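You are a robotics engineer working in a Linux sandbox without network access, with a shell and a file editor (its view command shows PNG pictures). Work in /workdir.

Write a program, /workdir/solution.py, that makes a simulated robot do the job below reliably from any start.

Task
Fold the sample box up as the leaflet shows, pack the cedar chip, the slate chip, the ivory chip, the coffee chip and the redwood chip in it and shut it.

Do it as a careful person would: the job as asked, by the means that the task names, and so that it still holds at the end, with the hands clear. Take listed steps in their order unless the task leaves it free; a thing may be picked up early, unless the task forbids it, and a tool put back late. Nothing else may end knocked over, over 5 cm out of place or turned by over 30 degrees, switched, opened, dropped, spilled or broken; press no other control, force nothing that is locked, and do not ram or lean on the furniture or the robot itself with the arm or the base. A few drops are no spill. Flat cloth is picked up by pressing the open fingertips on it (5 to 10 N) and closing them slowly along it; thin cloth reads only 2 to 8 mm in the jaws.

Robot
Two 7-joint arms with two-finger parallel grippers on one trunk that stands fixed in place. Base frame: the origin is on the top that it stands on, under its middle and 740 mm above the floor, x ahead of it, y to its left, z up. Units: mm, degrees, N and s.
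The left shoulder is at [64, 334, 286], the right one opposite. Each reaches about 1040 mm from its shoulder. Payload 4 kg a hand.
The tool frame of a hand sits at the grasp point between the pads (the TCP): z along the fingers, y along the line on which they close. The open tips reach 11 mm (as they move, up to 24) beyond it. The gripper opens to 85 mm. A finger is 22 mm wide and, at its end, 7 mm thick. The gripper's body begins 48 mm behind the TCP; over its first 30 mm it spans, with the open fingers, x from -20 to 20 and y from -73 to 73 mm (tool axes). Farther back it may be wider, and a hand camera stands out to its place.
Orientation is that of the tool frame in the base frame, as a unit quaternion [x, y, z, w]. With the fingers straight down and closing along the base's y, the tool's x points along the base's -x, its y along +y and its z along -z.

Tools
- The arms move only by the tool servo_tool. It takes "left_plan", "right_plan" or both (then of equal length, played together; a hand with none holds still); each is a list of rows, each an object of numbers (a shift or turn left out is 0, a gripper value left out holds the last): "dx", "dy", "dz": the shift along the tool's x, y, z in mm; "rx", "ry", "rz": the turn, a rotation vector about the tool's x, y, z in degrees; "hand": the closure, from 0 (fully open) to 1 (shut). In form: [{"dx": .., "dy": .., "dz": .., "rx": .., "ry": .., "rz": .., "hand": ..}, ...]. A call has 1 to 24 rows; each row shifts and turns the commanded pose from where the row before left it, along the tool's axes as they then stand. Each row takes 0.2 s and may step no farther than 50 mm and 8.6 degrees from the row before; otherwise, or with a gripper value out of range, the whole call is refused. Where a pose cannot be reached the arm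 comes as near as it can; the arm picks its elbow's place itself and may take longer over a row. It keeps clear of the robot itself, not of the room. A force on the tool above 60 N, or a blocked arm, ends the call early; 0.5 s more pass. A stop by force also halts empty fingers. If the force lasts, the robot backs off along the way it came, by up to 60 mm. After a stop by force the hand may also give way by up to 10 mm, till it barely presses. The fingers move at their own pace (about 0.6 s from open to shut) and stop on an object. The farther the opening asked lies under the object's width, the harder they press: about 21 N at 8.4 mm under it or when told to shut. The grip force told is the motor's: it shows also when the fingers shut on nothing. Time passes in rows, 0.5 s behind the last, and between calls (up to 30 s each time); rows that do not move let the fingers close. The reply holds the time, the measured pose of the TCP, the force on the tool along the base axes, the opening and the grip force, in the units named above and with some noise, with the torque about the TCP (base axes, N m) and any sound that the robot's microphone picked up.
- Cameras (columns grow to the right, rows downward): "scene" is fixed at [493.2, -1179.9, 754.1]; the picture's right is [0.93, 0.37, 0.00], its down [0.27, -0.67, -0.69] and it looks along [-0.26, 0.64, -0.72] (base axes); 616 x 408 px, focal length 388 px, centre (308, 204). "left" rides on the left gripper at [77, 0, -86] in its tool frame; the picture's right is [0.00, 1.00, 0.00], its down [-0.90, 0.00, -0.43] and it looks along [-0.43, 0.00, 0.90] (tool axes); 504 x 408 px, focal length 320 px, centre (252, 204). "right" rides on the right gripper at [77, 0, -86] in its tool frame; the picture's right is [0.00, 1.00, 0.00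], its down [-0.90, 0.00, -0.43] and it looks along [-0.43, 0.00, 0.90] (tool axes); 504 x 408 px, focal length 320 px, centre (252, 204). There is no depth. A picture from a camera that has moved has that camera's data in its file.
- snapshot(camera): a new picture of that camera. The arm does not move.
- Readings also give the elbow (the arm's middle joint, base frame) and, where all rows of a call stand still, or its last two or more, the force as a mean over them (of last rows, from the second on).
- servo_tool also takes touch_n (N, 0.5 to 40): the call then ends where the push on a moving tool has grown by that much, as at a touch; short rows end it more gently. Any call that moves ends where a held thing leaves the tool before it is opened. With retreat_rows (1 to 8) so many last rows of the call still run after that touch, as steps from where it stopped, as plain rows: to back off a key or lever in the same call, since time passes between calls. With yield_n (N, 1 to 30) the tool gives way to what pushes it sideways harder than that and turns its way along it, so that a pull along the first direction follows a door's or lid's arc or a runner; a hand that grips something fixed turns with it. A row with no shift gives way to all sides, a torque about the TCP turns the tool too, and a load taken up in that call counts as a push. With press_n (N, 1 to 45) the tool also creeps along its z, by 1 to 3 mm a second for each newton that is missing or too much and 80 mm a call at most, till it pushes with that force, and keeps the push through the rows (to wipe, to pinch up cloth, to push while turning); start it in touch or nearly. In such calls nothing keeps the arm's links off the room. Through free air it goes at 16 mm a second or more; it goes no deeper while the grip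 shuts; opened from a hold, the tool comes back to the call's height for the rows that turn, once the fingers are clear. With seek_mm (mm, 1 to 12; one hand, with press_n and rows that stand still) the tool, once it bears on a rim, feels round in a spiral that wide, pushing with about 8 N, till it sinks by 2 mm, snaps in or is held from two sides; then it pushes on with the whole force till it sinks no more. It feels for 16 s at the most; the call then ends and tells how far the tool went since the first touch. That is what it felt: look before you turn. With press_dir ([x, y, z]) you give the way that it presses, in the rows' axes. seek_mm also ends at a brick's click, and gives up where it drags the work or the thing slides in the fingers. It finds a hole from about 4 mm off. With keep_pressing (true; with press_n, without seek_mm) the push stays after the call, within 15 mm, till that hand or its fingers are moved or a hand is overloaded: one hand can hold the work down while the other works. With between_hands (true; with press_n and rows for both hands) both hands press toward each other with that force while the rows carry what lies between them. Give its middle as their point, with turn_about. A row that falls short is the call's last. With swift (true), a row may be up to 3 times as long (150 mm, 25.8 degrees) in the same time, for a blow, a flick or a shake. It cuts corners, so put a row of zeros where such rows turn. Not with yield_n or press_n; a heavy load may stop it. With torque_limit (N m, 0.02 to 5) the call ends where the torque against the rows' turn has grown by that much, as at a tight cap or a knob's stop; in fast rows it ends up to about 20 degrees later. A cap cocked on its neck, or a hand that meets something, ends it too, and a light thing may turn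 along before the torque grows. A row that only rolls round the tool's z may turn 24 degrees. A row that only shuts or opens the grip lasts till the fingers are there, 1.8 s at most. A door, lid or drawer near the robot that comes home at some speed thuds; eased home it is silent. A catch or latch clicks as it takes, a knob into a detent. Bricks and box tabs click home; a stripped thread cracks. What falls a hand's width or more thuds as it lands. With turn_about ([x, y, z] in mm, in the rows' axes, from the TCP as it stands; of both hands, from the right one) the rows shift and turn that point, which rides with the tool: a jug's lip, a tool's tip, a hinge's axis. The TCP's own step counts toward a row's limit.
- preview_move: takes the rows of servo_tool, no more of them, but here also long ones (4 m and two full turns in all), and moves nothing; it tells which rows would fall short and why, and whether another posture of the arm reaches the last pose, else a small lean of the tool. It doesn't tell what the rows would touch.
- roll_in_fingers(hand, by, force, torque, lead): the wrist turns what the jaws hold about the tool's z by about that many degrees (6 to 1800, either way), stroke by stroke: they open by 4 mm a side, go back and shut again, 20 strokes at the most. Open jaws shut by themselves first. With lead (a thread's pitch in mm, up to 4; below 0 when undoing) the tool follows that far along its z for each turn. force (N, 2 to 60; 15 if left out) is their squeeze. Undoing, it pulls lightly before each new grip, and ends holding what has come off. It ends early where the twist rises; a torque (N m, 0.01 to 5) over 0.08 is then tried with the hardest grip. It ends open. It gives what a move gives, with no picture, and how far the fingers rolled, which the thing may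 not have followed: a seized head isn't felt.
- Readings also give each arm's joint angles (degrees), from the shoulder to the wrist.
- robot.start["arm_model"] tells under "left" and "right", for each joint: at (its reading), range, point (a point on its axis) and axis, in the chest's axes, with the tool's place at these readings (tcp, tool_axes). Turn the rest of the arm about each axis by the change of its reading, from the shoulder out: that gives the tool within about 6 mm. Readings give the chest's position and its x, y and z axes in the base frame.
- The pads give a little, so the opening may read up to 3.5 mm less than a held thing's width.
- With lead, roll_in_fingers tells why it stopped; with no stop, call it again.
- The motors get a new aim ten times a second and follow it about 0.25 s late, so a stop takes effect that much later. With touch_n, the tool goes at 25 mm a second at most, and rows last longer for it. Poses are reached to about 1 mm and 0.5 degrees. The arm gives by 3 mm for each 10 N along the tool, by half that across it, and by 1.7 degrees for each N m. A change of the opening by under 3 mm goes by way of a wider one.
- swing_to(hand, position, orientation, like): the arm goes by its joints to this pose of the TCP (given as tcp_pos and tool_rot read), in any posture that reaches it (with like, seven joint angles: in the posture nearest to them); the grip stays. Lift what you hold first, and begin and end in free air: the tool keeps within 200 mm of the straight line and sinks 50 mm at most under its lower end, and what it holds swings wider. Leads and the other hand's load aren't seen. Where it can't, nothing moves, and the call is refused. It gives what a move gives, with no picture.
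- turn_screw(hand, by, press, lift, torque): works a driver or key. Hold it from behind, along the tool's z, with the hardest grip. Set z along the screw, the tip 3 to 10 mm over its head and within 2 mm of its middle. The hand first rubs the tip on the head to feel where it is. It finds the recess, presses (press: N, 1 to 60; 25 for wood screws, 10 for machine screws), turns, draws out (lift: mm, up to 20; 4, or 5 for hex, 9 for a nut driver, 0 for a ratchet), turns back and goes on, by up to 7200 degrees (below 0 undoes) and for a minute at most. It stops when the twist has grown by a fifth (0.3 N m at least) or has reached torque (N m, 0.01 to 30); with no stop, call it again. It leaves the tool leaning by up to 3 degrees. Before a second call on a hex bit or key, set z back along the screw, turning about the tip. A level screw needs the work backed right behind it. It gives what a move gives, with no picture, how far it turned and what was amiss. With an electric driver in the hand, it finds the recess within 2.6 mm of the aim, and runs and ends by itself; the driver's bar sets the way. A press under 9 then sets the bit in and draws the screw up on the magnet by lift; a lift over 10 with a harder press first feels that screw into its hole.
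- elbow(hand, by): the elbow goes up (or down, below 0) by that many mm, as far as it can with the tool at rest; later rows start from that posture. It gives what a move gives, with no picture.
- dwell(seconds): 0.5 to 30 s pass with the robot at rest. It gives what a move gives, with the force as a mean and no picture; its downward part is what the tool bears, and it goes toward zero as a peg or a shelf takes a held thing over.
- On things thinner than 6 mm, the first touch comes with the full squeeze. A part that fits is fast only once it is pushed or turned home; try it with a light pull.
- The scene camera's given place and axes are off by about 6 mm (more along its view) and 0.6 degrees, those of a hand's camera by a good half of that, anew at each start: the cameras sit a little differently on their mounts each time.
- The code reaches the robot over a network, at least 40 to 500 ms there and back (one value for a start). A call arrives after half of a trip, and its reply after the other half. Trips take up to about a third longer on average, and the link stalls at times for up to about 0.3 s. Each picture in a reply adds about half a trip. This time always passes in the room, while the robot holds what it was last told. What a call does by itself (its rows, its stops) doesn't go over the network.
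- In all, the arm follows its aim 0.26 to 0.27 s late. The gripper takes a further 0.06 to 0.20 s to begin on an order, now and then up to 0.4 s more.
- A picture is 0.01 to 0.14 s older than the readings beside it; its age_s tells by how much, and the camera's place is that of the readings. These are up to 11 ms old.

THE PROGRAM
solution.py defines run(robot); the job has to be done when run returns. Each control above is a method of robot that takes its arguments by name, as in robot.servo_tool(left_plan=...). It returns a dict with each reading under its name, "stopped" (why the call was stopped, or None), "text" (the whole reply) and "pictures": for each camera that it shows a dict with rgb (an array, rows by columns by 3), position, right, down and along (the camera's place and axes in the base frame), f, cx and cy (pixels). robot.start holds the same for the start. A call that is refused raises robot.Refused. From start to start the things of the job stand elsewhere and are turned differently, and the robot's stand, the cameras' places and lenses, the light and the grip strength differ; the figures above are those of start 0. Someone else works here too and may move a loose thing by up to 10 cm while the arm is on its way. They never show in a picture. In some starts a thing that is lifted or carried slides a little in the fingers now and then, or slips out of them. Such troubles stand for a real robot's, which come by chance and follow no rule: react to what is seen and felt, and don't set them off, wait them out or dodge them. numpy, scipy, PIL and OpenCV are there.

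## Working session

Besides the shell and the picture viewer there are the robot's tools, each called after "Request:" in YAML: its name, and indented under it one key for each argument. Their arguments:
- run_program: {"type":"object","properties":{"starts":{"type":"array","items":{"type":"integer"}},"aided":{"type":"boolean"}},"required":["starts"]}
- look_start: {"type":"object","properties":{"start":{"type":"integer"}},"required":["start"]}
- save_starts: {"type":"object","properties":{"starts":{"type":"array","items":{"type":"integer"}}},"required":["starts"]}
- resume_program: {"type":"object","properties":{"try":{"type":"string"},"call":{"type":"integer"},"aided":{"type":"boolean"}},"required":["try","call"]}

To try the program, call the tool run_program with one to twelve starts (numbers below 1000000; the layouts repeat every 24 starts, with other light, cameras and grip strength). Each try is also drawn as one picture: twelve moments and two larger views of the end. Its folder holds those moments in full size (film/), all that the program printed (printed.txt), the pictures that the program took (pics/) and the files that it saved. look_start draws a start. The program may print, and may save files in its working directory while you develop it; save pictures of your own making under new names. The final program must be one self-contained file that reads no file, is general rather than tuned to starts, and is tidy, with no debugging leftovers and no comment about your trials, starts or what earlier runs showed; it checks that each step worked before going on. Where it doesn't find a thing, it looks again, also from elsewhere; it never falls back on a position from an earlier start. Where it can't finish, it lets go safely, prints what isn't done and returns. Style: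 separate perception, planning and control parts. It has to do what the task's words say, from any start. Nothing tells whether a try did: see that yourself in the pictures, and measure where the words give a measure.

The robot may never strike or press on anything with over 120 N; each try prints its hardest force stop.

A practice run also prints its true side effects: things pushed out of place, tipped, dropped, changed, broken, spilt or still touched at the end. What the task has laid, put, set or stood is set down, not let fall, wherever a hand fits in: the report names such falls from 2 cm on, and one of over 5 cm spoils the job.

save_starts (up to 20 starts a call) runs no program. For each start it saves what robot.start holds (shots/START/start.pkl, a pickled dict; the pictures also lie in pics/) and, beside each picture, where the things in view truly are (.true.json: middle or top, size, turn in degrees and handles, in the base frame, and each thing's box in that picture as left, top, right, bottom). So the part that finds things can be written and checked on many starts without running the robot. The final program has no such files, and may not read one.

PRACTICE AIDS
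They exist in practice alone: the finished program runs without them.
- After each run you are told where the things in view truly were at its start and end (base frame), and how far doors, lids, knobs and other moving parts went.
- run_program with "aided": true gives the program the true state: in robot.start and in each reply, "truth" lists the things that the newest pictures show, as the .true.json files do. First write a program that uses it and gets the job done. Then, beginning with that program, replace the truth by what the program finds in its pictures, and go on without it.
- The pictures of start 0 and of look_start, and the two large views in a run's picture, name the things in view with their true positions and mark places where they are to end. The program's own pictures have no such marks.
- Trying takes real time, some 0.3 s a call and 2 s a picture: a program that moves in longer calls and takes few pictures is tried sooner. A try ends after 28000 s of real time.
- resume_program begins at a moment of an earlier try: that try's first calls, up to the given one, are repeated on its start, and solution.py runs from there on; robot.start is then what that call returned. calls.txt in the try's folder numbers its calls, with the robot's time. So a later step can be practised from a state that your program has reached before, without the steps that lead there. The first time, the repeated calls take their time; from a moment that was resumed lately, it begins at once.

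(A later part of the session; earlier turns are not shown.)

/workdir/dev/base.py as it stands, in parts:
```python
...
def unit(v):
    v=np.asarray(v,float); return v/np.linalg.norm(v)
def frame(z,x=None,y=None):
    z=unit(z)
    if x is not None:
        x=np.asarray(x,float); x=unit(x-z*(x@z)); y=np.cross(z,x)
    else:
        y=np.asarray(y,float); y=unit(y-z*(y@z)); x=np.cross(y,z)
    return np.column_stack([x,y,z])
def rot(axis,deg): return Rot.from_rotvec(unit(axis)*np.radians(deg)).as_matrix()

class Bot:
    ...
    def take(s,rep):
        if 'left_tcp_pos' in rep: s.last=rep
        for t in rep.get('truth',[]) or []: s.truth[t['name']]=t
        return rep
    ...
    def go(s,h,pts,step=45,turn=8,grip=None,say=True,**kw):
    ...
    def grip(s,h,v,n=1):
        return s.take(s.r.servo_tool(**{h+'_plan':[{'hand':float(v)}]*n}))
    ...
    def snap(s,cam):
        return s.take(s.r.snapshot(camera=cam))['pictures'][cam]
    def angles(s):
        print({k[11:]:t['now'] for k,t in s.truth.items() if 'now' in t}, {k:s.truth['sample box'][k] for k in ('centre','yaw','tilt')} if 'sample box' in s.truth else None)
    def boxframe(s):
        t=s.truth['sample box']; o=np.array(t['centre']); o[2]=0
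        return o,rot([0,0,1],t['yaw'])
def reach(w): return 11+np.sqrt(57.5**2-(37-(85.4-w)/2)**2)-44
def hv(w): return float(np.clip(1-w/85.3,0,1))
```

```bash
cd /workdir; cat > dev/e3.py <<'EOF'
np.set_printoptions(suppress=True)
def run(robot):
    b=Bot(robot); h='right'
    def trial(depth,wcmd,leans,depth2,w=80):
        b.snap('scene')
        o,B=b.boxframe()
        W=lambda *p:o+B@np.array(p,float)
        R0=frame([0,0,-1],y=B[:,0])   # +y finger is the outer one
        def pose(tip,lean,w,back=7):
            R=rot(B[:,1],-lean)@R0    # lean>0: outer finger rises
            return tip-R@np.array([0,-w/2-back,reach(w)]),R
        def st(tag,cam='right'):
            L=b.last; F=B.T@np.array(L[h+'_force']); b.snap(cam); T=b.truth
            p,R=b.pose(h); w=L[h+'_width']
            tips=[(B.T@(p+R@[0,s*w/2,reach(w)]-o))[[0,2]].round(1) for s in (-1,1)]
            a=T.get('sample box right side',{}).get('now')
            print(tag,'w',w,'gf',L[h+'_gripper_force'],'F',F[[0,2]].round(1),*tips,'side',a,'box',(B.T@(T['sample box']['centre']-o))[:2].round(),T['sample box']['tilt'])
            return a
        x=162-w-7
        b.go(h,[pose(W(x,0,60),-2,w),pose(W(x,0,12),-2,w)],grip=hv(w),say=False)
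        b.go(h,[pose(W(x,0,3-depth),-2,w)]*4,step=3,say=False)
        b.grip(h,hv(wcmd),3); st('pinch')
        w1=b.last[h+'_width']
        for a in leans:
            th=np.radians(a*1.55); d=w1-48; w2=np.hypot(d+48*np.cos(th),48*np.sin(th))
            b.go(h,[pose(W(x+(w-w1)/2,0,3-depth2),a,w2)]*2,turn=3,say=False)
            if st(a)<1: break
        top=b.truth['sample box right side']['now']
        p,R=b.cmd[h]
        b.go(h,[(p+[0,0,60],R)]*2,grip=hv(80),say=False); st('up')
        return top
    for args in ((6,62,(6,12,18,24,30),11),(8,55,(6,12,18,24,30),14),(8,0,(12,24,30),16)):
        print(args)
        if trial(*args)>25: break
    b.take(robot.dwell(seconds=10)); b.snap('right'); b.angles(); b.snap('scene')
EOF
cat dev/base.py dev/e3.py > solution.py
```

```text
(no output)
```

Request:
run_program:
  starts: [0]
  aided: true

```text
start 0: the program ran to its end; ended at 58 s after 50 calls; force stops 0; side effects: none; picture: runs/008_start0/film.png
truly, at the start (base frame, mm): sample box middle [281.0, -527.0, 2.0], turned -162.0 degrees; cedar chip middle [75.0, -124.0, 10.0], turned 111.0 degrees; sample box inside top [282.0, -528.0, 3.0], turned -162.0 degrees; slate chip middle [378.0, -195.0, 10.0], turned -8.0 degrees; ivory chip middle [256.0, -277.0, 10.0], turned -79.0 degrees; coffee chip middle [243.0, -176.0, 10.0], turned 18.0 degrees; redwood chip middle [136.0, -235.0, 10.0], turned 88.0 degrees; sample box left back ear middle [444.0, -590.0, 2.0], turned to 0.0 degrees (shut 90.0, open 0.0); sample box left lid wing middle [468.0, -697.0, 2.0], turned to 0.0 degrees (shut 90.0, open 0.0); sample box left side middle [411.0, -485.0, 2.0], turned to 0.0 degrees (shut 90.0, open 0.0); sample box back wall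 middle [315.0, -632.0, 2.0], turned to -0.0 degrees (shut 90.0, open 0.0); sample box lid middle [348.0, -732.0, 2.0], turned to -0.0 degrees (shut 90.0, open 0.0); sample box left front ear middle [376.0, -378.0, 2.0], turned to -0.0 degrees (shut 90.0, open 0.0); sample box lid flap middle [379.0, -829.0, 2.0], turned to 0.0 degrees (shut 90.0, open 0.0); sample box front wall middle [247.0, -421.0, 2.0], turned to -0.0 degrees (shut 90.0, open 0.0); sample box right back ear middle [186.0, -673.0, 2.0], turned to 0.0 degrees (shut 90.0, open 0.0)
truly, at the end (base frame, mm): sample box middle [347.0, -508.0, 2.0], turned -164.0 degrees; cedar chip middle [75.0, -124.0, 10.0], turned 111.0 degrees; sample box inside top [348.0, -510.0, 3.0], turned -164.0 degrees; slate chip middle [378.0, -195.0, 10.0], turned -8.0 degrees; ivory chip middle [256.0, -277.0, 10.0], turned -79.0 degrees; coffee chip middle [243.0, -176.0, 10.0], turned 18.0 degrees; redwood chip middle [136.0, -235.0, 10.0], turned 88.0 degrees; sample box right side middle [217.0, -547.0, 4.0], turned to 6.8 degrees (shut 90.0, open 0.0); sample box right back ear middle [249.0, -652.0, 5.0], turned to 0.4 degrees (shut 90.0, open 0.0); sample box right front ear middle [186.0, -439.0, 4.0], turned to 0.1 degrees (shut 90.0, open 0.0); sample box back wall middle [379.0, -615.0, 2.0], turned to 0.0 degrees (shut 90.0, open 0.0); sample box front wall middle [316.0, -402.0, 2.0], turned to 0.0 degrees (shut 90.0, open 0.0); sample box wall top middle [308.0, -376.0, 2.0], turned to -0.0 degrees (shut 90.0, open 0.0); sample box right lid wing middle [289.0, -754.0, 2.0], turned to 0.5 degrees (shut 90.0, open 0.0); sample box inner wall middle [301.0, -350.0, 2.0], turned to -0.0 degrees (shut 90.0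, open 0.0); leaflet middle [-59.0, -645.0, 133.0], turned 89.0 degrees
truly, parts that move: sample box left back ear turns from 90 (shut) to 0 (open) degrees: 0 at the start, 0 to 0 on the way, 0 at the end; sample box left lid wing turns from 90 (shut) to 0 (open) degrees: 0 at the start, 0 to 0 on the way, 0 at the end; sample box left side turns from 90 (shut) to 0 (open) degrees: 0 at the start, 0 to 0 on the way, 0 at the end; sample box back wall turns from 90 (shut) to 0 (open) degrees: -0 at the start, -0 to 0.1 on the way, 0 at the end; sample box lid turns from 90 (shut) to 0 (open) degrees: -0 at the start, -0.1 to -0 on the way, -0 at the end; sample box left front ear turns from 90 (shut) to 0 (open) degrees: -0 at the start, -0 to -0 on the way, -0 at the end; sample box lid flap turns from 90 (shut) to 0 (open) degrees: 0 at the start, 0 to 0 on the way, 0 at the end; sample box front wall turns from 90 (shut) to 0 (open) degrees: -0 at the start, -0 to 0.2 on the way, 0 at the end
(6, 62, (6, 12, 18, 24, 30), 11)
pinch w 71.7 gf 19.2 F [ 8.6 24.1] [88.   2.1] [159.6  -0.2] side 0.1 box [0. 0.] 0
6 w 70.6 gf 17.9 F [ 6.4 22.5] [87.2  2.3] [157.5   8. ] side 10.1 box [-1.  0.] 0
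12 w 69.8 gf 19.4 F [ 6.1 23.6] [86.5  2.8] [155.1  15.7] side 19.3 box [-1.  0.] 0
18 w 65.2 gf 1.9 F [-3.1  6.8] [86.5 -2.7] [148.7  16.9] side 8.7 box [-4.  0.] 0
24 w 64.0 gf 0.0 F [-0.1  2.6] [87.8 -3.5] [148.8  16. ] side 8.7 box [-3. -0.] 0
30 w 64.0 gf 0.0 F [1.  3.3] [86.7 -3.5] [142.2  28.3] side 8.7 box [-4.  0.] 0
up w 80.0 gf 0.1 F [-0.1  0. ] [77.2 56.5] [146.5  96.3] side 8.7 box [-4.  0.] 0
(8, 55, (6, 12, 18, 24, 30), 14)
pinch w 74.3 gf 20.8 F [ 4.6 28.9] [86.1  2. ] [160.3  -0.4] side 8.6 box [ 2. -1.] 0
6 w 79.6 gf 19.3 F [ 4.3 21.4] [81.1  0.5] [160.4   6.4] side 15.9 box [ 2. -1.] 0
12 w 62.2 gf 6.5 F [3.5 6.8] [91.2 -9.5] [152.1   3.1] side 8.1 box [-11.   1.] 0
18 w 58.9 gf 0.0 F [0.  2.3] [92.2 -9.7] [148.2   8.5] side 8.6 box [-16.  -0.] 0
24 w 57.9 gf 0.0 F [1.2 2.5] [91.5 -8.2] [144.5  15.1] side 8.6 box [-17.   0.] 0
30 w 57.9 gf 0.1 F [2.  2.8] [89.9 -7. ] [140.1  21.8] side 8.6 box [-19.   1.] 0
up w 80.0 gf 0.2 F [-0.  -0.7] [77.2 53.2] [146.5  93. ] side 8.6 box [-19.   1.] 0
(8, 0, (12, 24, 30), 16)
pinch w 75.3 gf 20.7 F [ 4.9 38.5] [86.8  2.1] [162.   -0.3] side 8.7 box [3. 0.] 0
12 w 53.9 gf 10.6 F [ 8.7 17.2] [100.2 -10.4] [152.8   1.4] side 7.3 box [-12.   2.] 0
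24 w 34.3 gf 3.8 F [3.3 4.1] [ 99.9 -12.2] [131.4   1.2] side 1.6 box [-34.  -0.] 0
30 w 5.7 gf 16.5 F [ 5.8 15.5] [115.2   0.1] [120.2   2.7] side 0.6 box [-42.   0.] 1
up w 80.0 gf 0.1 F [ 0.5 -0.2] [74.6 50.2] [146.1  86.1] side 6.8 box [-46.   0.] 0
{'left back ear': 0.0, 'left lid wing': 0.0, 'left side': 0.0, 'back wall': 0.0, 'lid': -0.0, 'left front ear': -0.0, 'lid flap': 0.0, 'front wall': 0.0, 'right back ear': 0.4, 'right side': 6.8, 'right front ear': 0.1, 'wall top': -0.0, 'inner wall': -0.0, 'right lid wing': 0.5} {'centre': [347.0, -508.0, 2.0], 'yaw': -164.0, 'tilt': 0}
```

```bash
cd /workdir; cat > dev/e4.py <<'EOF'
np.set_printoptions(suppress=True)
def run(robot):
    b=Bot(robot); h='right'; name='sample box right side'
    def setup():
        global o,B,W,R0
        o,B=b.boxframe()
        W=lambda *p:o+B@np.array(p,float)
        R0=frame([0,0,-1],y=B[:,0])
    def pose(tip,lean,w,back=7):
        R=rot(B[:,1],-lean)@R0
        return tip-R@np.array([0,-w/2-back,reach(w)]),R
    def st(tag,cam='right'):
        L=b.last; F=B.T@np.array(L[h+'_force']); b.snap(cam); T=b.truth
        p,R=b.pose(h); w=L[h+'_width']
        tips=[(B.T@(p+R@[0,s*w/2,reach(w)]-o))[[0,2]].round(1) for s in (-1,1)]
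        a=T.get(name,{}).get('now')
        print(tag,'w',w,'gf',L[h+'_gripper_force'],'F',F[[0,2]].round(1),*tips,'side',a,'box',(B.T@(T['sample box']['centre']-o))[:2].round(),T['sample box']['tilt'])
        return a
    th0=0
    for k in range(6):
        setup(); w=80
        e=111.5+48*np.cos(np.radians(th0))+1.5*np.sin(np.radians(th0))
        x=e+2.5-w-7
        b.go(h,[pose(W(x,0,60),-2,w),pose(W(x,0,12),-2,w)],grip=hv(w),say=False)
        b.go(h,[pose(W(x,0,-3),-2,w)]*3,step=3,say=False)
        b.grip(h,hv(62),3); st('pinch')
        w1=b.last[h+'_width']
        b.go(h,[pose(W(x+(w-w1)/2+2,0,-8),12,w1-2-th0/8)]*2,turn=3,say=False); st('lean')
        p,R=b.cmd[h]
        b.go(h,[(p+[0,0,8],R),(p+[0,0,20],R)],step=8,grip=hv(84),say=False)
        b.go(h,[(p+[0,0,60],R)],say=False); th0=st('up')
        if th0>50: break
    for th in (70,90,100,110,120):
        setup(); 
        lean=max(th0-90,-25)
        def gp(a,r=22,w=0):
            R=rot(B[:,1],90-a)@R0
            return W(111.5,0,1.5)-R@np.array([0,0,reach(w)+r]),R
        b.go(h,[gp(90+lean,70),gp(90+lean,22)],step=20,grip=hv(50),say=False)
        b.grip(h,1,3); st('grip')
        b.go(h,[gp(a) for a in np.linspace(90+lean,th,6)[1:]]+[gp(th)],say=False); st(th)
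        b.grip(h,hv(50),3)
        b.go(h,[gp(th,60)],say=False); th0=st('free')
    b.take(robot.dwell(seconds=30)); st('30s')
    b.take(robot.dwell(seconds=30)); st('60s'); b.snap('scene')
EOF
cat dev/base.py dev/e4.py > solution.py
```

```text
(no output)
```

Request:
run_program:
  starts: [0]
  aided: true

```text
start 0: the program ran to its end; ended at 166 s after 99 calls; force stops 0; side effects: none; picture: runs/009_start0/film.png
truly, at the start (base frame, mm): sample box middle [281.0, -527.0, 2.0], turned -162.0 degrees; cedar chip middle [75.0, -124.0, 10.0], turned 111.0 degrees; sample box inside top [282.0, -528.0, 3.0], turned -162.0 degrees; slate chip middle [378.0, -195.0, 10.0], turned -8.0 degrees; ivory chip middle [256.0, -277.0, 10.0], turned -79.0 degrees; coffee chip middle [243.0, -176.0, 10.0], turned 18.0 degrees; redwood chip middle [136.0, -235.0, 10.0], turned 88.0 degrees; sample box left back ear middle [444.0, -590.0, 2.0], turned to 0.0 degrees (shut 90.0, open 0.0); sample box left lid wing middle [468.0, -697.0, 2.0], turned to 0.0 degrees (shut 90.0, open 0.0); sample box left side middle [411.0, -485.0, 2.0], turned to 0.0 degrees (shut 90.0, open 0.0); sample box back wall middle [315.0, -632.0, 2.0], turned to -0.0 degrees (shut 90.0, open 0.0); sample box lid middle [348.0, -732.0, 2.0], turned to -0.0 degrees (shut 90.0, open 0.0); sample box left front ear middle [376.0, -378.0, 2.0], turned to -0.0 degrees (shut 90.0, open 0.0); sample box lid flap middle [379.0, -829.0, 2.0], turned to 0.0 degrees (shut 90.0, open 0.0); sample box front wall middle [247.0, -421.0, 2.0], turned to -0.0 degrees (shut 90.0, open 0.0); sample box right back ear middle [186.0, -673.0, 2.0], turned to 0.0 degrees (shut 90.0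, open 0.0)
truly, at the end (base frame, mm): sample box middle [295.0, -523.0, 2.0], turned -163.0 degrees; cedar chip middle [75.0, -124.0, 10.0], turned 111.0 degrees; sample box inside top [295.0, -525.0, 3.0], turned -163.0 degrees; slate chip middle [378.0, -195.0, 10.0], turned -8.0 degrees; redwood chip middle [136.0, -235.0, 10.0], turned 88.0 degrees; sample box right side middle [165.0, -563.0, 5.0], turned to 9.4 degrees (shut 90.0, open 0.0); sample box right back ear middle [198.0, -668.0, 5.0], turned to 0.0 degrees (shut 90.0, open 0.0); sample box right front ear middle [132.0, -456.0, 5.0], turned to -0.0 degrees (shut 90.0, open 0.0); sample box back wall middle [327.0, -629.0, 2.0], turned to 0.0 degrees (shut 90.0, open 0.0); sample box front wall middle [262.0, -417.0, 2.0], turned to 0.2 degrees (shut 90.0, open 0.0); sample box wall top middle [254.0, -391.0, 2.0], turned to -0.0 degrees (shut 90.0, open 0.0); sample box inner wall middle [246.0, -366.0, 2.0], turned to -0.0 degrees (shut 90.0, open 0.0); sample box left side middle [424.0, -483.0, 2.0], turned to 0.2 degrees (shut 90.0, open 0.0); sample box lid middle [359.0, -730.0, 2.0], turned to -0.0 degrees (shut 90.0, open 0.0); sample box right lid wing middle [240.0, -770.0, 2.0], turned to 0.1 degrees (shut 90.0, open 0.0); sample box left back ear middle [457.0, -588.0, 2.0], turned to 0.2 degrees (shut 90.0, open 0.0)
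truly, parts that move: sample box left back ear turns from 90 (shut) to 0 (open) degrees: 0 at the start, 0 to 0.2 on the way, 0.2 at the end; sample box left lid wing turns from 90 (shut) to 0 (open) degrees: 0 at the start, 0 to 0 on the way, 0 at the end; sample box left side turns from 90 (shut) to 0 (open) degrees: 0 at the start, 0 to 0.2 on the way, 0.2 at the end; sample box back wall turns from 90 (shut) to 0 (open) degrees: -0 at the start, -0 to 0.1 on the way, 0 at the end; sample box lid turns from 90 (shut) to 0 (open) degrees: -0 at the start, -0.1 to -0 on the way, -0 at the end; sample box left front ear turns from 90 (shut) to 0 (open) degrees: -0 at the start, -0 to -0 on the way, -0 at the end; sample box lid flap turns from 90 (shut) to 0 (open) degrees: 0 at the start, 0 to 0 on the way, 0 at the end; sample box front wall turns from 90 (shut) to 0 (open) degrees: -0 at the start, -0 to 0.3 on the way, 0.2 at the end
e 22.3 box [-1.  0.] 0
up w 84.1 gf 0.1 F [-0.1 -0.2] [78.3 59.4] [160.6  76.6] side 4.9 box [-3.  1.] 0
pinch w 71.8 gf 20.3 F [ 8.5 24.5] [87.9  2.2] [159.7  -0.2] side 4.8 box [ 1. -0.] 0
lean w 70.4 gf 17.7 F [ 3.8 23.5] [86.   2.1] [155.2  14.8] side 22.7 box [-1.  0.] 0
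up w 83.9 gf 0.1 F [-0.2  0. ] [78.9 58.6] [161.   75.8] side 5.9 box [-3. -0.] 0
pinch w 73.7 gf 20.6 F [ 5.2 31.9] [87.3  2.3] [161.   -0.1] side 5.8 box [2. 0.] 0
lean w 71.2 gf 19.1 F [ 5.8 23.9] [86.5  2.4] [156.5  15.3] side 24.8 box [0. 0.] 0
up w 84.1 gf 0.0 F [0.  1.8] [77.6 56. ] [160.   73.2] side 7.1 box [-2.  1.] 0
pinch w 75.7 gf 20.5 F [ 1.9 31.9] [84.7  2.2] [160.3  -0.2] side 7.0 box [ 2. -1.] 0
lean w 71.2 gf 18.1 F [ 5.1 24.6] [86.2  2.6] [156.2  15.7] side 26.7 box [ 1. -0.] 0
up w 83.8 gf 0.0 F [0.6 1. ] [78.7 57.5] [160.8  74.7] side 8.0 box [-1. -1.] 0
pinch w 74.0 gf 20.3 F [ 4.  29.6] [86.5  2.2] [160.5  -0.2] side 8.1 box [2. 0.] 0
lean w 71.5 gf 20.6 F [ 8.2 26.6] [86.3  2.6] [156.6  15.5] side 27.7 box [1. 1.] 0
up w 84.3 gf 0.1 F [-0.2 -0.6] [79.6 56.6] [162.1  73.9] side 9.4 box [-2.  1.] 0
grip w 0.0 gf 16.9 F [0.4 0.5] [118.8  22.3] [118.8  22.3] side 9.4 box [0. 0.] 0
70 w 0.0 gf 16.9 F [-0.   0.1] [117.4  22.2] [117.4  22.2] side 9.4 box [0. 0.] 0
free w 50.0 gf 0.0 F [-0.4  0.1] [108.2  69.3] [155.1  52. ] side 9.4 box [0. 0.] 0
grip w 0.0 gf 16.2 F [0.8 1. ] [120.7  22. ] [120.7  22. ] side 9.4 box [0. 0.] 0
90 w 0.0 gf 16.6 F [-0.8 -0.1] [110.4  23.7] [110.4  23.7] side 9.4 box [0. 0.] 0
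free w 50.0 gf 0.1 F [-0.5 -0.2] [85.4 65.6] [135.4  65.5] side 9.4 box [0. 0.] 0
grip w 0.1 gf 15.3 F [ 0.9 -0.9] [119.3  20.7] [119.4  20.7] side 9.4 box [0. 0.] 0
100 w 0.1 gf 15.0 F [-0.3 -0.1] [106.7  23.4] [106.8  23.5] side 9.4 box [0. 0.] 0
free w 50.2 gf 0.1 F [-0.6  0.5] [75.2 61.1] [124.6  69.7] side 9.4 box [0. 0.] 0
grip w 0.0 gf 17.2 F [-0.2 -0.2] [120.4  20.6] [120.4  20.6] side 9.4 box [0. 0.] 0
110 w 0.0 gf 17.1 F [0.2 0.1] [103.7  22.1] [103.7  22.1] side 9.4 box [0. 0.] 0
free w 49.4 gf 0.1 F [0.8 0.7] [66.7 50.5] [113.1  67.5] side 9.4 box [0. 0.] 0
grip w 0.1 gf 15.8 F [ 0.4 -0.2] [120.8  20.4] [120.9  20.3] side 9.4 box [0. 0.] 0
120 w 0.1 gf 16.0 F [-0.4 -0.5] [100.3  20. ] [100.4  20.1] side 9.4 box [0. 0.] 0
free w 49.6 gf 0.0 F [-0.1 -0.8] [56.5 42.8] [99.4 67.6] side 9.4 box [0. 0.] 0
30s w 49.6 gf 0.1 F [0.3 0.6] [56.8 42.5] [99.7 67.4] side 9.4 box [0. 0.] 0
60s w 49.6 gf 0.0 F [-0.3 -0.3] [56.8 42.5] [99.7 67.4] side 9.4 box [0. 0.] 0
```

```bash
cd /workdir; cat > dev/e5.py <<'EOF'
np.set_printoptions(suppress=True)
def run(robot):
    b=Bot(robot); h='right'; name='sample box right side'
    o,B=b.boxframe()
    W=lambda *p:o+B@np.array(p,float)
    R0=frame([0,0,-1],y=B[:,0])
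    def pose(tip,lean,w):
        R=rot(B[:,1],-lean)@R0
        return tip-R@np.array([0,w/2,reach(w)]),R
    def st(tag,cam='right'):
        L=b.take(robot.dwell(seconds=2)); F=B.T@np.array(L[h+'_force']); b.snap(cam); T=b.truth
        p,R=b.pose(h); w=L[h+'_width']
        tip=(B.T@(p+R@[0,w/2,reach(w)]-o))[[0,2]].round(1)
        a=T.get(name,{}).get('now')
        print(tag,'w',w,'F',F[[0,2]].round(1),tip,'side',a,'box',(B.T@(T['sample box']['centre']-o))[:2].round(),'hold',L['left_force'][2])
        return a
    d=unit(-B[:,0]*-0.6+B[:,1]*0.8); z=d*np.sin(0.7)+np.array([0,0,-np.cos(0.7)])
    RL=frame(z,x=[0,0,1])
    tipL=np.array([-11,0,24.0])
    b.go('left',[(W(-20,-20,120)-RL@tipL,RL),(W(-20,-20,12)-RL@tipL,RL)],grip=1)
    b.go('left',[(W(-20,-20,-7)-RL@tipL,RL)]*3,step=3)
    w=60
    b.go(h,[pose(W(164,0,100),-5,w),pose(W(164,0,8),-5,w)],grip=hv(w),say=False)
    b.go(h,[pose(W(164,0,0.3),-5,w)]*3,step=3,say=False); st('down')
    def arc(a,r=45): return pose(W(111.5+r*np.cos(np.radians(a))+1.5*np.sin(np.radians(a)),0,0.3+r*np.sin(np.radians(a))),-5,w)
    b.go(h,[arc(0)]*3,step=3,say=False); st('push')
    b.go(h,[arc(a) for a in range(5,51,5)],say=False); st('50')
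    def face(a,r=36):
        c,s=np.cos(np.radians(a)),np.sin(np.radians(a))
        return pose(W(111.5+r*c+1.5*s,0,1.5+r*s-1.5*c),-5 if a>=85 else -5,w)
    b.go(h,[pose(W(165,0,34),-5,w)],step=6,say=False); st('free')
    b.go(h,[pose(W(165,0,12),-5,w)],step=6,say=False)
    for a in (70,90):
        b.go(h,[pose(W(113+48*np.cos(np.radians(a)),0,20),-5,w)]*2,step=6,say=False); st(a)
        b.go(h,[pose(W(150,0,20),-5,w)],step=6,say=False); st('free')
    w=84
    for a in (90,100,110,120,135):
        b.go(h,[face(90)]+[face(k) for k in range(90,a+1,5)]+[face(a)],step=6,grip=hv(w),say=False); st(a)
        b.go(h,[face(90),pose(W(140,0,36),-5,w)],step=6,say=False); st('free')
    b.take(robot.dwell(seconds=30)); st('30s')
    b.take(robot.dwell(seconds=30)); st('60s'); b.snap('scene')
EOF
cat dev/base.py dev/e5.py > solution.py
```

```text
(no output)
```

Request:
run_program:
  starts: [22]
  aided: true

```text
start 22: the program ran to its end; ended at 169 s after 65 calls; force stops 0; side effects: sample box is still touched; picture: runs/010_start22/film.png
truly, at the start (base frame, mm): sample box middle [581.0, -249.0, 2.0], turned -167.0 degrees; cedar chip middle [143.0, -159.0, 10.0], turned 21.0 degrees; sample box inside top [582.0, -251.0, 3.0], turned -167.0 degrees; slate chip middle [407.0, 106.0, 10.0], turned 13.0 degrees; ivory chip middle [317.0, -210.0, 10.0], turned 143.0 degrees; coffee chip middle [295.0, -42.0, 10.0], turned 17.0 degrees; redwood chip middle [429.0, -11.0, 10.0], turned -131.0 degrees; sample box right lid wing middle [506.0, -491.0, 2.0], turned to 0.0 degrees (shut 90.0, open 0.0); sample box right back ear middle [473.0, -386.0, 2.0], turned to 0.0 degrees (shut 90.0, open 0.0); leaflet middle [290.0,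 -567.0, 133.0], turned 137.0 degrees; sample box lid middle [628.0, -460.0, 2.0], turned to 0.0 degrees (shut 90.0, open 0.0); sample box back wall middle [605.0, -357.0, 2.0], turned to -0.0 degrees (shut 90.0, open 0.0); sample box lid flap middle [650.0, -559.0, 2.0], turned to 0.0 degrees (shut 90.0, open 0.0); sample box inner wall middle [545.0, -88.0, 2.0], turned to -0.0 degrees (shut 90.0, open 0.0); sample box right side middle [449.0, -279.0, 2.0], turned to 0.0 degrees (shut 90.0, open 0.0); sample box wall top middle [551.0, -114.0, 2.0], turned to -0.0 degrees (shut 90.0, open 0.0)
truly, at the end (base frame, mm): sample box middle [583.0, -250.0, 2.0], turned -168.0 degrees; cedar chip middle [143.0, -159.0, 10.0], turned 21.0 degrees; sample box inside top [583.0, -252.0, 3.0], turned -168.0 degrees; slate chip middle [407.0, 106.0, 10.0], turned 13.0 degrees; ivory chip middle [317.0, -210.0, 10.0], turned 143.0 degrees; coffee chip middle [295.0, -42.0, 10.0], turned 17.0 degrees; redwood chip middle [429.0, -11.0, 10.0], turned -131.0 degrees; sample box right side middle [450.0, -280.0, 2.0], turned to 1.2 degrees (shut 90.0, open 0.0); sample box front wall middle [559.0, -142.0, 2.0], turned to 0.0 degrees (shut 90.0, open 0.0); sample box left side middle [715.0, -221.0, 2.0], turned to 0.0 degrees (shut 90.0, open 0.0); sample box wall top middle [553.0, -115.0, 2.0], turned to -0.0 degrees (shut 90.0, open 0.0); sample box right back ear middle [474.0, -387.0, 2.0], turned to -0.0 degrees (shut 90.0, open 0.0); sample box right front ear middle [426.0, -170.0, 2.0], turned to -0.0 degrees (shut 90.0, open 0.0); sample box back wall middle [607.0, -359.0, 2.0], turned to 0.0 degrees (shut 90.0, open 0.0); sample box left front ear middle [691.0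, -111.0, 2.0], turned to 0.0 degrees (shut 90.0, open 0.0); sample box inner wall middle [547.0, -89.0, 2.0], turned to -0.0 degrees (shut 90.0, open 0.0)
truly, parts that move: sample box right lid wing turns from 90 (shut) to 0 (open) degrees: 0 at the start, 0 to 0 on the way, 0 at the end; sample box right back ear turns from 90 (shut) to 0 (open) degrees: 0 at the start, 0 to 0 on the way, -0 at the end; sample box lid turns from 90 (shut) to 0 (open) degrees: 0 at the start, 0 to 0 on the way, 0 at the end; sample box back wall turns from 90 (shut) to 0 (open) degrees: -0 at the start, -0 to -0 on the way, 0 at the end; sample box lid flap turns from 90 (shut) to 0 (open) degrees: 0 at the start, 0 to 0 on the way, 0 at the end; sample box inner wall turns from 90 (shut) to 0 (open) degrees: -0 at the start, -0 to -0 on the way, -0 at the end; sample box right side turns from 90 (shut) to 0 (open) degrees: 0 at the start, 0 to 1.4 on the way, 1.2 at the end; sample box wall top turns from 90 (shut) to 0 (open) degrees: -0 at the start, -0 to -0 on the way, -0 at the end
left t 3.3 p [600.5, -220.3, 38.4] err [ 1.7 -1.7  1. ] F [1.0, 0.4, -1.4] w 0.0 stop None
left t 5.8 p [601.1, -219.6, 28.0] err [ 2.3 -1.   9.6] F [-3.6, 3.4, 12.0] w 0.0 stop None
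down w 60.3 F [0.7 1. ] [164.    0.3] side 0.0 box [-1.  1.] hold 10.9
push w 60.8 F [1.9 0.9] [158.2   0.3] side 0.0 box [-1.  1.] hold 10.8
50 w 60.1 F [0.3 0.1] [140.  35.] side 1.4 box [-2.  1.] hold 10.9
free w 60.7 F [0.7 0.6] [163.7  35. ] side 1.4 box [-2.  1.] hold 11.0
70 w 60.5 F [ 0.2 -0.5] [128.4  20. ] side 1.4 box [-2.  1.] hold 10.7
free w 60.5 F [0.3 0.6] [150.1  20.2] side 1.3 box [-2.  1.] hold 11.1
90 w 60.5 F [ 0.7 -0.9] [111.7  18.5] side 1.3 box [-2.  1.] hold 10.6
free w 60.5 F [-0.1  0.7] [148.8  19.2] side 1.3 box [-2.  1.] hold 10.7
90 w 84.4 F [-0.  -0.2] [112.3  37.6] side 1.3 box [-2.  1.] hold 10.5
free w 84.4 F [ 0.1 -0.7] [139.7  35.5] side 1.3 box [-2.  1.] hold 9.5
100 w 84.4 F [-0.3  0.5] [106.1  36.5] side 1.3 box [-2.  1.] hold 11.2
free w 84.4 F [ 0.5 -0.7] [139.8  35.8] side 1.3 box [-2.  1.] hold 9.0
110 w 84.4 F [-0.3 -0.2] [99.6 35.6] side 1.3 box [-2.  1.] hold 10.7
free w 84.4 F [-0.4  0.4] [139.8  35.2] side 1.3 box [-2.  1.] hold 10.4
120 w 84.4 F [-0.7  0.1] [94.6 32.9] side 1.3 box [-2.  1.] hold 10.8
free w 84.4 F [ 0.1 -1. ] [139.1  35.5] side 1.3 box [-2.  1.] hold 10.3
135 w 84.4 F [-0.1  0.5] [87.  26.6] side 1.3 box [-2.  1.] hold 11.1
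free w 84.4 F [0.5 0. ] [139.7  34.9] side 1.3 box [-2.  1.] hold 10.1
30s w 84.4 F [ 0.6 -0.1] [139.7  34.9] side 1.2 box [-2.  1.] hold 9.9
60s w 84.4 F [ 0.4 -0.1] [139.7  34.9] side 1.2 box [-2.  1.] hold 10.6
```

```bash
cd /workdir; python3 - <<'EOF'
s=open('dev/e5.py').read()
s=s.replace("W(-20,-20,-7)","W(-20,-20,-16)")
s=s.replace("""    b.go(h,[arc(0)]*3,step=3,say=False); st('push')
    b.go(h,[arc(a) for a in range(5,51,5)],say=False); st('50')
""","""    r=46
    while r>36:
        r-=1.5
        b.go(h,[arc(0,r)]*4,step=3,say=False); F=(B.T@np.array(b.last[h+'_force']))[0]; print(r,F.round(1))
        if F>5.5: break
    def arc2(a): return pose(W(111.5-(48-r)+48*np.cos(np.radians(a))+1.5*np.sin(np.radians(a)),0,0.3+46*np.sin(np.radians(a))),-5,w)
    for k in (10,20,30,40,50):
        b.go(h,[arc2(a) for a in np.linspace(k-10,k,5)[1:]],say=False); a=st(k)
        if a<3: return
""")
open('dev/e5.py','w').write(s)
EOF
cat dev/base.py dev/e5.py > solution.py
```

```text
(no output)
```

Request:
run_program:
  starts: [22]
  aided: true

```text
start 22: the program ran to its end; ended at 30 s after 16 calls; force stops 0; side effects: sample box is still touched; picture: runs/011_start22/film.png
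truly, at the start (base frame, mm): sample box middle [581.0, -249.0, 2.0], turned -167.0 degrees; cedar chip middle [143.0, -159.0, 10.0], turned 21.0 degrees; sample box inside top [582.0, -251.0, 3.0], turned -167.0 degrees; slate chip middle [407.0, 106.0, 10.0], turned 13.0 degrees; ivory chip middle [317.0, -210.0, 10.0], turned 143.0 degrees; coffee chip middle [295.0, -42.0, 10.0], turned 17.0 degrees; redwood chip middle [429.0, -11.0, 10.0], turned -131.0 degrees; sample box right lid wing middle [506.0, -491.0, 2.0], turned to 0.0 degrees (shut 90.0, open 0.0); sample box right back ear middle [473.0, -386.0, 2.0], turned to 0.0 degrees (shut 90.0, open 0.0); leaflet middle [290.0, -567.0, 133.0], turned 137.0 degrees; sample box lid middle [628.0, -460.0, 2.0], turned to 0.0 degrees (shut 90.0, open 0.0); sample box back wall middle [605.0, -357.0, 2.0], turned to -0.0 degrees (shut 90.0, open 0.0); sample box lid flap middle [650.0, -559.0, 2.0], turned to 0.0 degrees (shut 90.0, open 0.0); sample box inner wall middle [545.0, -88.0, 2.0], turned to -0.0 degrees (shut 90.0, open 0.0); sample box right side middle [449.0, -279.0, 2.0], turned to 0.0 degrees (shut 90.0, open 0.0); sample box wall top middle [551.0, -114.0, 2.0], turned to -0.0 degrees (shut 90.0, open 0.0)
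truly, at the end (base frame, mm): sample box middle [585.0, -250.0, 2.0], turned -168.0 degrees; cedar chip middle [143.0, -159.0, 10.0], turned 21.0 degrees; sample box inside top [585.0, -251.0, 3.0], turned -168.0 degrees; slate chip middle [407.0, 106.0, 10.0], turned 13.0 degrees; ivory chip middle [317.0, -210.0, 10.0], turned 143.0 degrees; coffee chip middle [295.0, -42.0, 10.0], turned 17.0 degrees; redwood chip middle [429.0, -11.0, 10.0], turned -131.0 degrees; sample box right side middle [452.0, -279.0, 2.0], turned to 0.1 degrees (shut 90.0, open 0.0); sample box front wall middle [561.0, -142.0, 2.0], turned to 0.0 degrees (shut 90.0, open 0.0); sample box left side middle [717.0, -221.0, 2.0], turned to 0.1 degrees (shut 90.0, open 0.0); sample box right back ear middle [476.0, -386.0, 2.0], turned to 0.0 degrees (shut 90.0, open 0.0); sample box wall top middle [556.0, -115.0, 2.0], turned to -0.0 degrees (shut 90.0, open 0.0); sample box right front ear middle [429.0, -169.0, 2.0], turned to 0.0 degrees (shut 90.0, open 0.0); sample box back wall middle [608.0, -358.0, 2.0], turned to 0.0 degrees (shut 90.0, open 0.0); sample box left front ear middle [693.0, -111.0, 2.0], turned to 0.0 degrees (shut 90.0, open 0.0); sample box inner wall middle [550.0, -89.0, 2.0], turned to -0.0 degrees (shut 90.0, open 0.0)
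truly, parts that move: sample box right lid wing turns from 90 (shut) to 0 (open) degrees: 0 at the start, 0 to 0 on the way, 0 at the end; sample box right back ear turns from 90 (shut) to 0 (open) degrees: 0 at the start, 0 to 0 on the way, 0 at the end; sample box lid turns from 90 (shut) to 0 (open) degrees: 0 at the start, 0 to 0 on the way, 0 at the end; sample box back wall turns from 90 (shut) to 0 (open) degrees: -0 at the start, -0 to -0 on the way, 0 at the end; sample box lid flap turns from 90 (shut) to 0 (open) degrees: 0 at the start, 0 to 0 on the way, 0 at the end; sample box inner wall turns from 90 (shut) to 0 (open) degrees: -0 at the start, -0 to -0 on the way, -0 at the end; sample box right side turns from 90 (shut) to 0 (open) degrees: 0 at the start, 0 to 7 on the way, 0.1 at the end; sample box wall top turns from 90 (shut) to 0 (open) degrees: -0 at the start, -0 to -0 on the way, -0 at the end
left t 3.2 p [601.6, -221.2, 41.4] err [ 2.8 -2.6  4. ] F [1.4, 0.2, 0.5] w 0.0 stop None
left t 6.2 p [600.8, -219.2, 27.9] err [ 2.  -0.6 18.5] F [-6.3, 5.8, 20.6] w 0.0 stop None
down w 60.4 F [-1.   2.8] [163.4   0.3] side 0.0 box [-1.  1.] hold 19.3
44.5 3.0
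43.0 3.4
41.5 4.5
40.0 5.6
10 w 61.0 F [ 5.3 -2.1] [154.7   6. ] side 7.0 box [-4.  2.] hold 18.1
20 w 60.2 F [ 1.2 -1. ] [149.2  16.7] side 0.1 box [-4.  2.] hold 18.4
```

```bash
cd /workdir; sed -i 's/W(-20,-20,-16)/W(-20,0,-22)/; s/W(-20,-20,/W(-20,0,/g; s/if F>5.5/if F>10/; s/while r>36/while r>28/; s/r-=1.5/r-=2.5/; s/46\*np.sin/45*np.sin/' dev/e5.py; cat dev/base.py dev/e5.py > solution.py
```

```text
(no output)
```

Request:
run_program:
  starts: [22]
  aided: true

```text
start 22: the program ran to its end; ended at 32 s after 17 calls; force stops 0; side effects: none; picture: runs/012_start22/film.png
truly, at the start (base frame, mm): sample box middle [581.0, -249.0, 2.0], turned -167.0 degrees; cedar chip middle [143.0, -159.0, 10.0], turned 21.0 degrees; sample box inside top [582.0, -251.0, 3.0], turned -167.0 degrees; slate chip middle [407.0, 106.0, 10.0], turned 13.0 degrees; ivory chip middle [317.0, -210.0, 10.0], turned 143.0 degrees; coffee chip middle [295.0, -42.0, 10.0], turned 17.0 degrees; redwood chip middle [429.0, -11.0, 10.0], turned -131.0 degrees; sample box right lid wing middle [506.0, -491.0, 2.0], turned to 0.0 degrees (shut 90.0, open 0.0); sample box right back ear middle [473.0, -386.0, 2.0], turned to 0.0 degrees (shut 90.0, open 0.0); leaflet middle [290.0, -567.0, 133.0], turned 137.0 degrees; sample box lid middle [628.0, -460.0, 2.0], turned to 0.0 degrees (shut 90.0, open 0.0); sample box back wall middle [605.0, -357.0, 2.0], turned to -0.0 degrees (shut 90.0, open 0.0); sample box lid flap middle [650.0, -559.0, 2.0], turned to 0.0 degrees (shut 90.0, open 0.0); sample box inner wall middle [545.0, -88.0, 2.0], turned to -0.0 degrees (shut 90.0, open 0.0); sample box right side middle [449.0, -279.0, 2.0], turned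 to 0.0 degrees (shut 90.0, open 0.0); sample box wall top middle [551.0, -114.0, 2.0], turned to -0.0 degrees (shut 90.0, open 0.0)
truly, at the end (base frame, mm): sample box middle [601.0, -247.0, 2.0], turned -169.0 degrees; cedar chip middle [143.0, -159.0, 10.0], turned 21.0 degrees; sample box inside top [601.0, -249.0, 3.0], turned -169.0 degrees; slate chip middle [407.0, 106.0, 10.0], turned 13.0 degrees; ivory chip middle [317.0, -210.0, 10.0], turned 143.0 degrees; redwood chip middle [429.0, -11.0, 10.0], turned -131.0 degrees; sample box right side middle [468.0, -273.0, 2.0], turned to -0.1 degrees (shut 90.0, open 0.0); sample box right back ear middle [489.0, -381.0, 2.0], turned to 0.1 degrees (shut 90.0, open 0.0); sample box right front ear middle [446.0, -163.0, 2.0], turned to 0.1 degrees (shut 90.0, open 0.0); sample box front wall middle [579.0, -138.0, 2.0], turned to 0.0 degrees (shut 90.0, open 0.0); sample box wall top middle [574.0, -111.0, 2.0], turned to -0.0 degrees (shut 90.0, open 0.0); sample box back wall middle [622.0, -356.0, 2.0], turned to -0.0 degrees (shut 90.0, open 0.0); sample box left side middle [734.0, -221.0, 2.0], turned to 0.0 degrees (shut 90.0, open 0.0); sample box inner wall middle [569.0, -85.0, 2.0], turned to -0.0 degrees (shut 90.0, open 0.0); sample box left front ear middle [712.0, -111.0, 2.0], turned to 0.0 degrees (shut 90.0, open 0.0); sample box left back ear middle [755.0, -329.0, 2.0], turned to 0.0 degrees (shut 90.0, open 0.0)
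truly, parts that move: sample box right lid wing turns from 90 (shut) to 0 (open) degrees: 0 at the start, 0 to 0 on the way, 0 at the end; sample box right back ear turns from 90 (shut) to 0 (open) degrees: 0 at the start, 0 to 0.1 on the way, 0.1 at the end; sample box lid turns from 90 (shut) to 0 (open) degrees: 0 at the start, 0 to 0 on the way, 0 at the end; sample box back wall turns from 90 (shut) to 0 (open) degrees: -0 at the start, -0 to -0 on the way, -0 at the end; sample box lid flap turns from 90 (shut) to 0 (open) degrees: 0 at the start, 0 to 0 on the way, 0 at the end; sample box inner wall turns from 90 (shut) to 0 (open) degrees: -0 at the start, -0 to -0 on the way, -0 at the end; sample box right side turns from 90 (shut) to 0 (open) degrees: 0 at the start, -0.1 to 0 on the way, -0.1 at the end; sample box wall top turns from 90 (shut) to 0 (open) degrees: -0 at the start, -0 to -0 on the way, -0 at the end
left t 4.7 p [599.6, -228.3, 152.4] err [ -3.7   9.8 115. ] F [1.2, 0.4, -0.9] w 0.0 stop None
left t 8.1 p [600.0, -227.4, 116.3] err [ -3.3  10.7 112.9] F [-0.9, 0.3, 0.8] w 0.0 stop None
down w 60.5 F [1.  0.7] [163.8   0.2] side 0.0 box [0. 0.] hold -0.2
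43.5 0.3
41.0 -0.3
38.5 -0.0
36.0 0.0
33.5 0.2
31.0 1.7
28.5 2.1
26.0 3.2
10 w 60.3 F [-1.3 -0.7] [138.1   7.6] side -0.1 box [-20.   3.] hold 0.0
```

```bash
cd /workdir; cat > dev/e6.py <<'EOF'
np.set_printoptions(suppress=True)
def run(robot):
    b=Bot(robot)
    o,B=b.boxframe()
    W=lambda *p:o+B@np.array(p,float)
    d=unit(-B[:,0]*-0.6+B[:,1]*0.8); z=d*np.sin(0.7)+np.array([0,0,-np.cos(0.7)])
    RL=frame(z,x=[0,0,1])
    tipL=np.array([-11,0,24.0])
    pts=[(W(-20,0,120)-RL@tipL,RL),(W(-20,0,12)-RL@tipL,RL)]
    rows,_=b.rows('left',pts)
    r=robot.preview_move(left_plan=rows); print(r)
    r=b.go('left',pts,grip=1); print(r['text'], r.keys())
EOF
cat dev/base.py dev/e6.py > solution.py
```

```text
(no output)
```

Request:
run_program:
  starts: [22]
  aided: true

```text
start 22: the program ran to its end; ended at 5 s after 2 calls; force stops 0; side effects: none; picture: runs/013_start22/film.png
truly, at the start (base frame, mm): sample box middle [581.0, -249.0, 2.0], turned -167.0 degrees; cedar chip middle [143.0, -159.0, 10.0], turned 21.0 degrees; sample box inside top [582.0, -251.0, 3.0], turned -167.0 degrees; slate chip middle [407.0, 106.0, 10.0], turned 13.0 degrees; ivory chip middle [317.0, -210.0, 10.0], turned 143.0 degrees; coffee chip middle [295.0, -42.0, 10.0], turned 17.0 degrees; redwood chip middle [429.0, -11.0, 10.0], turned -131.0 degrees; sample box right lid wing middle [506.0, -491.0, 2.0], turned to 0.0 degrees (shut 90.0, open 0.0); sample box right back ear middle [473.0, -386.0, 2.0], turned to 0.0 degrees (shut 90.0, open 0.0); leaflet middle [290.0, -567.0, 133.0], turned 137.0 degrees; sample box lid middle [628.0, -460.0, 2.0], turned to 0.0 degrees (shut 90.0, open 0.0); sample box back wall middle [605.0,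 -357.0, 2.0], turned to -0.0 degrees (shut 90.0, open 0.0); sample box lid flap middle [650.0, -559.0, 2.0], turned to 0.0 degrees (shut 90.0, open 0.0); sample box inner wall middle [545.0, -88.0, 2.0], turned to -0.0 degrees (shut 90.0, open 0.0); sample box right side middle [449.0, -279.0, 2.0], turned to 0.0 degrees (shut 90.0, open 0.0); sample box wall top middle [551.0, -114.0, 2.0], turned to -0.0 degrees (shut 90.0, open 0.0)
truly, at the end (base frame, mm): sample box middle [581.0, -249.0, 2.0], turned -167.0 degrees; cedar chip middle [143.0, -159.0, 10.0], turned 21.0 degrees; sample box inside top [582.0, -251.0, 3.0], turned -167.0 degrees; slate chip middle [407.0, 106.0, 10.0], turned 13.0 degrees; ivory chip middle [317.0, -210.0, 10.0], turned 143.0 degrees; coffee chip middle [295.0, -42.0, 10.0], turned 17.0 degrees; redwood chip middle [429.0, -11.0, 10.0], turned -131.0 degrees; sample box front wall middle [557.0, -141.0, 2.0], turned to -0.0 degrees (shut 90.0, open 0.0); sample box left side middle [714.0, -220.0, 2.0], turned to 0.0 degrees (shut 90.0, open 0.0); sample box wall top middle [551.0, -114.0, 2.0], turned to -0.0 degrees (shut 90.0, open 0.0); sample box back wall middle [605.0, -357.0, 2.0], turned to -0.0 degrees (shut 90.0, open 0.0); sample box left front ear middle [689.0, -110.0, 2.0], turned to -0.0 degrees (shut 90.0, open 0.0); sample box inner wall middle [545.0, -88.0, 2.0], turned to -0.0 degrees (shut 90.0, open 0.0); sample box right side middle [449.0, -279.0, 2.0], turned to 0.0 degrees (shut 90.0, open 0.0); sample box left back ear middle [737.0, -327.0, 2.0], turned to 0.0 degrees (shut 90.0, open 0.0); sample box right front ear middle [425.0, -169.0, 2.0], turned to -0.0 degrees (shut 90.0, open 0.0)
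truly, parts that move: sample box right lid wing turns from 90 (shut) to 0 (open) degrees: 0 at the start, 0 to 0 on the way, 0 at the end; sample box right back ear turns from 90 (shut) to 0 (open) degrees: 0 at the start, 0 to 0 on the way, 0 at the end; sample box lid turns from 90 (shut) to 0 (open) degrees: 0 at the start, 0 to 0 on the way, 0 at the end; sample box back wall turns from 90 (shut) to 0 (open) degrees: -0 at the start, -0 to -0 on the way, -0 at the end; sample box lid flap turns from 90 (shut) to 0 (open) degrees: 0 at the start, 0 to 0 on the way, 0 at the end; sample box inner wall turns from 90 (shut) to 0 (open) degrees: -0 at the start, -0 to -0 on the way, -0 at the end; sample box right side turns from 90 (shut) to 0 (open) degrees: 0 at the start, 0 to 0 on the way, 0 at the end; sample box wall top turns from 90 (shut) to 0 (open) degrees: -0 at the start, -0 to -0 on the way, -0 at the end
'now': 0.0, 'shut_open': [90.0, 0.0]}, {'name': 'sample box back wall', 'centre': [605.0, -357.0, 2.0], 'moves': 'turns', 'axis': [-0.98, -0.22, 0.0], 'pivot': [600.0, -334.0, 2.0], 'now': -0.0, 'shut_open': [90.0, 0.0]}, {'name': 'sample box lid flap', 'centre': [650.0, -559.0, 2.0], 'handles': [[653.0, -571.0, 2.0]], 'moves': 'turns', 'axis': [-0.98, -0.22, 0.0], 'pivot': [646.0, -540.0, 2.0], 'now': 0.0, 'shut_open': [90.0, 0.0]}, {'name': 'sample box inner wall', 'centre': [545.0, -88.0, 2.0], 'handles': [[542.0, -73.0, 2.0]], 'moves': 'turns', 'axis': [0.98, 0.22, 0.0], 'pivot': [551.0, -111.0, 2.0], 'now': -0.0, 'shut_open': [90.0, 0.0]}, {'name': 'sample box right side', 'centre': [449.0, -279.0, 2.0], 'moves': 'turns', 'axis': [-0.22, 0.98, 0.0], 'pivot': [472.0, -273.0, 2.0], 'now': 0.0, 'shut_open': [90.0, 0.0]}, {'name': 'sample box wall top',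 'centre': [551.0, -114.0, 2.0], 'moves': 'turns', 'axis': [0.98, 0.22, 0.0], 'pivot': [552.0, -118.0, 2.0], 'now': -0.0, 'shut_open': [90.0, 0.0]}], 'pictures': {}}
left t 4.8 p [599.5, -228.2, 152.2] err [ -3.8   9.9 114.8] F [1.1, 0.4, -0.9] w 0.0 stop None
time_s: 4.8
left_tcp_pos: [599.5, -228.2, 152.2]
left_tool_rot: [-0.497, 0.802, -0.185, -0.276]
left_force: [1.1, 0.4, -0.9]
left_moment: [0.01, -0.03, 0.03]
left_width: 0.0
left_gripper_force: 16.7
left_joint angles: [31.5, 81.2, -6.2, 1.2, -32.3, 91.3, 81.6]
left_elbow: [415.4, 117.6, 351.5]
left hand out of reach, approached as far as the arm can: row 10 (row 10: joint 4 at its end (1 is at the shoulder); short by 12.0 mm and 2.0 degrees)
right_tcp_pos: [492.1, -477.4, 263.0]
right_tool_rot: [-0.001, 1.0, 0.0, 0.0]
right_force: [-0.5, 0.3, 0.0]
right_moment: [0.01, 0.02, -0.01]
right_width: 85.2
right_gripper_force: 0.1
right_joint angles: [12.0, 26.5, 47.3, 88.1, -20.0, 74.2, -142.1]
right_elbow: [247.5, -291.4, 662.6]
left joints allow a turn about the tool's z of: [90.0, -250.0]
chest position: [-0.0, 0.0, 286.0]
chest axes: [[1.0, 0.0, 0.0], [0.0, 1.0, 0.0], [0.0, 0.0, 1.0]] dict_keys(['stopped', 'text', 'time_s', 'left_tcp_pos', 'left_tool_rot', 'left_force', 'left_moment', 'left_width', 'left_gripper_force', 'left_joint angles', 'left_elbow', 'left hand out of reach, approached as far as the arm can', 'right_tcp_pos', 'right_tool_rot', 'right_force', 'right_moment', 'right_width', 'right_gripper_force', 'right_joint angles', 'right_elbow', "left joints allow a turn about the tool's z of", 'chest position', 'chest axes', 'truth', 'pictures'])
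```

```bash
cd /workdir; sed -i 's/d=unit(-B\[:,0\]\*-0.6+B\[:,1\]\*0.8)/d=unit([0.65,-0.75,0])/' dev/e5.py; cat dev/base.py dev/e5.py > solution.py; grep -n "d=unit" dev/e5.py
```

```text
17:    d=unit([0.65,-0.75,0]); z=d*np.sin(0.7)+np.array([0,0,-np.cos(0.7)])
```

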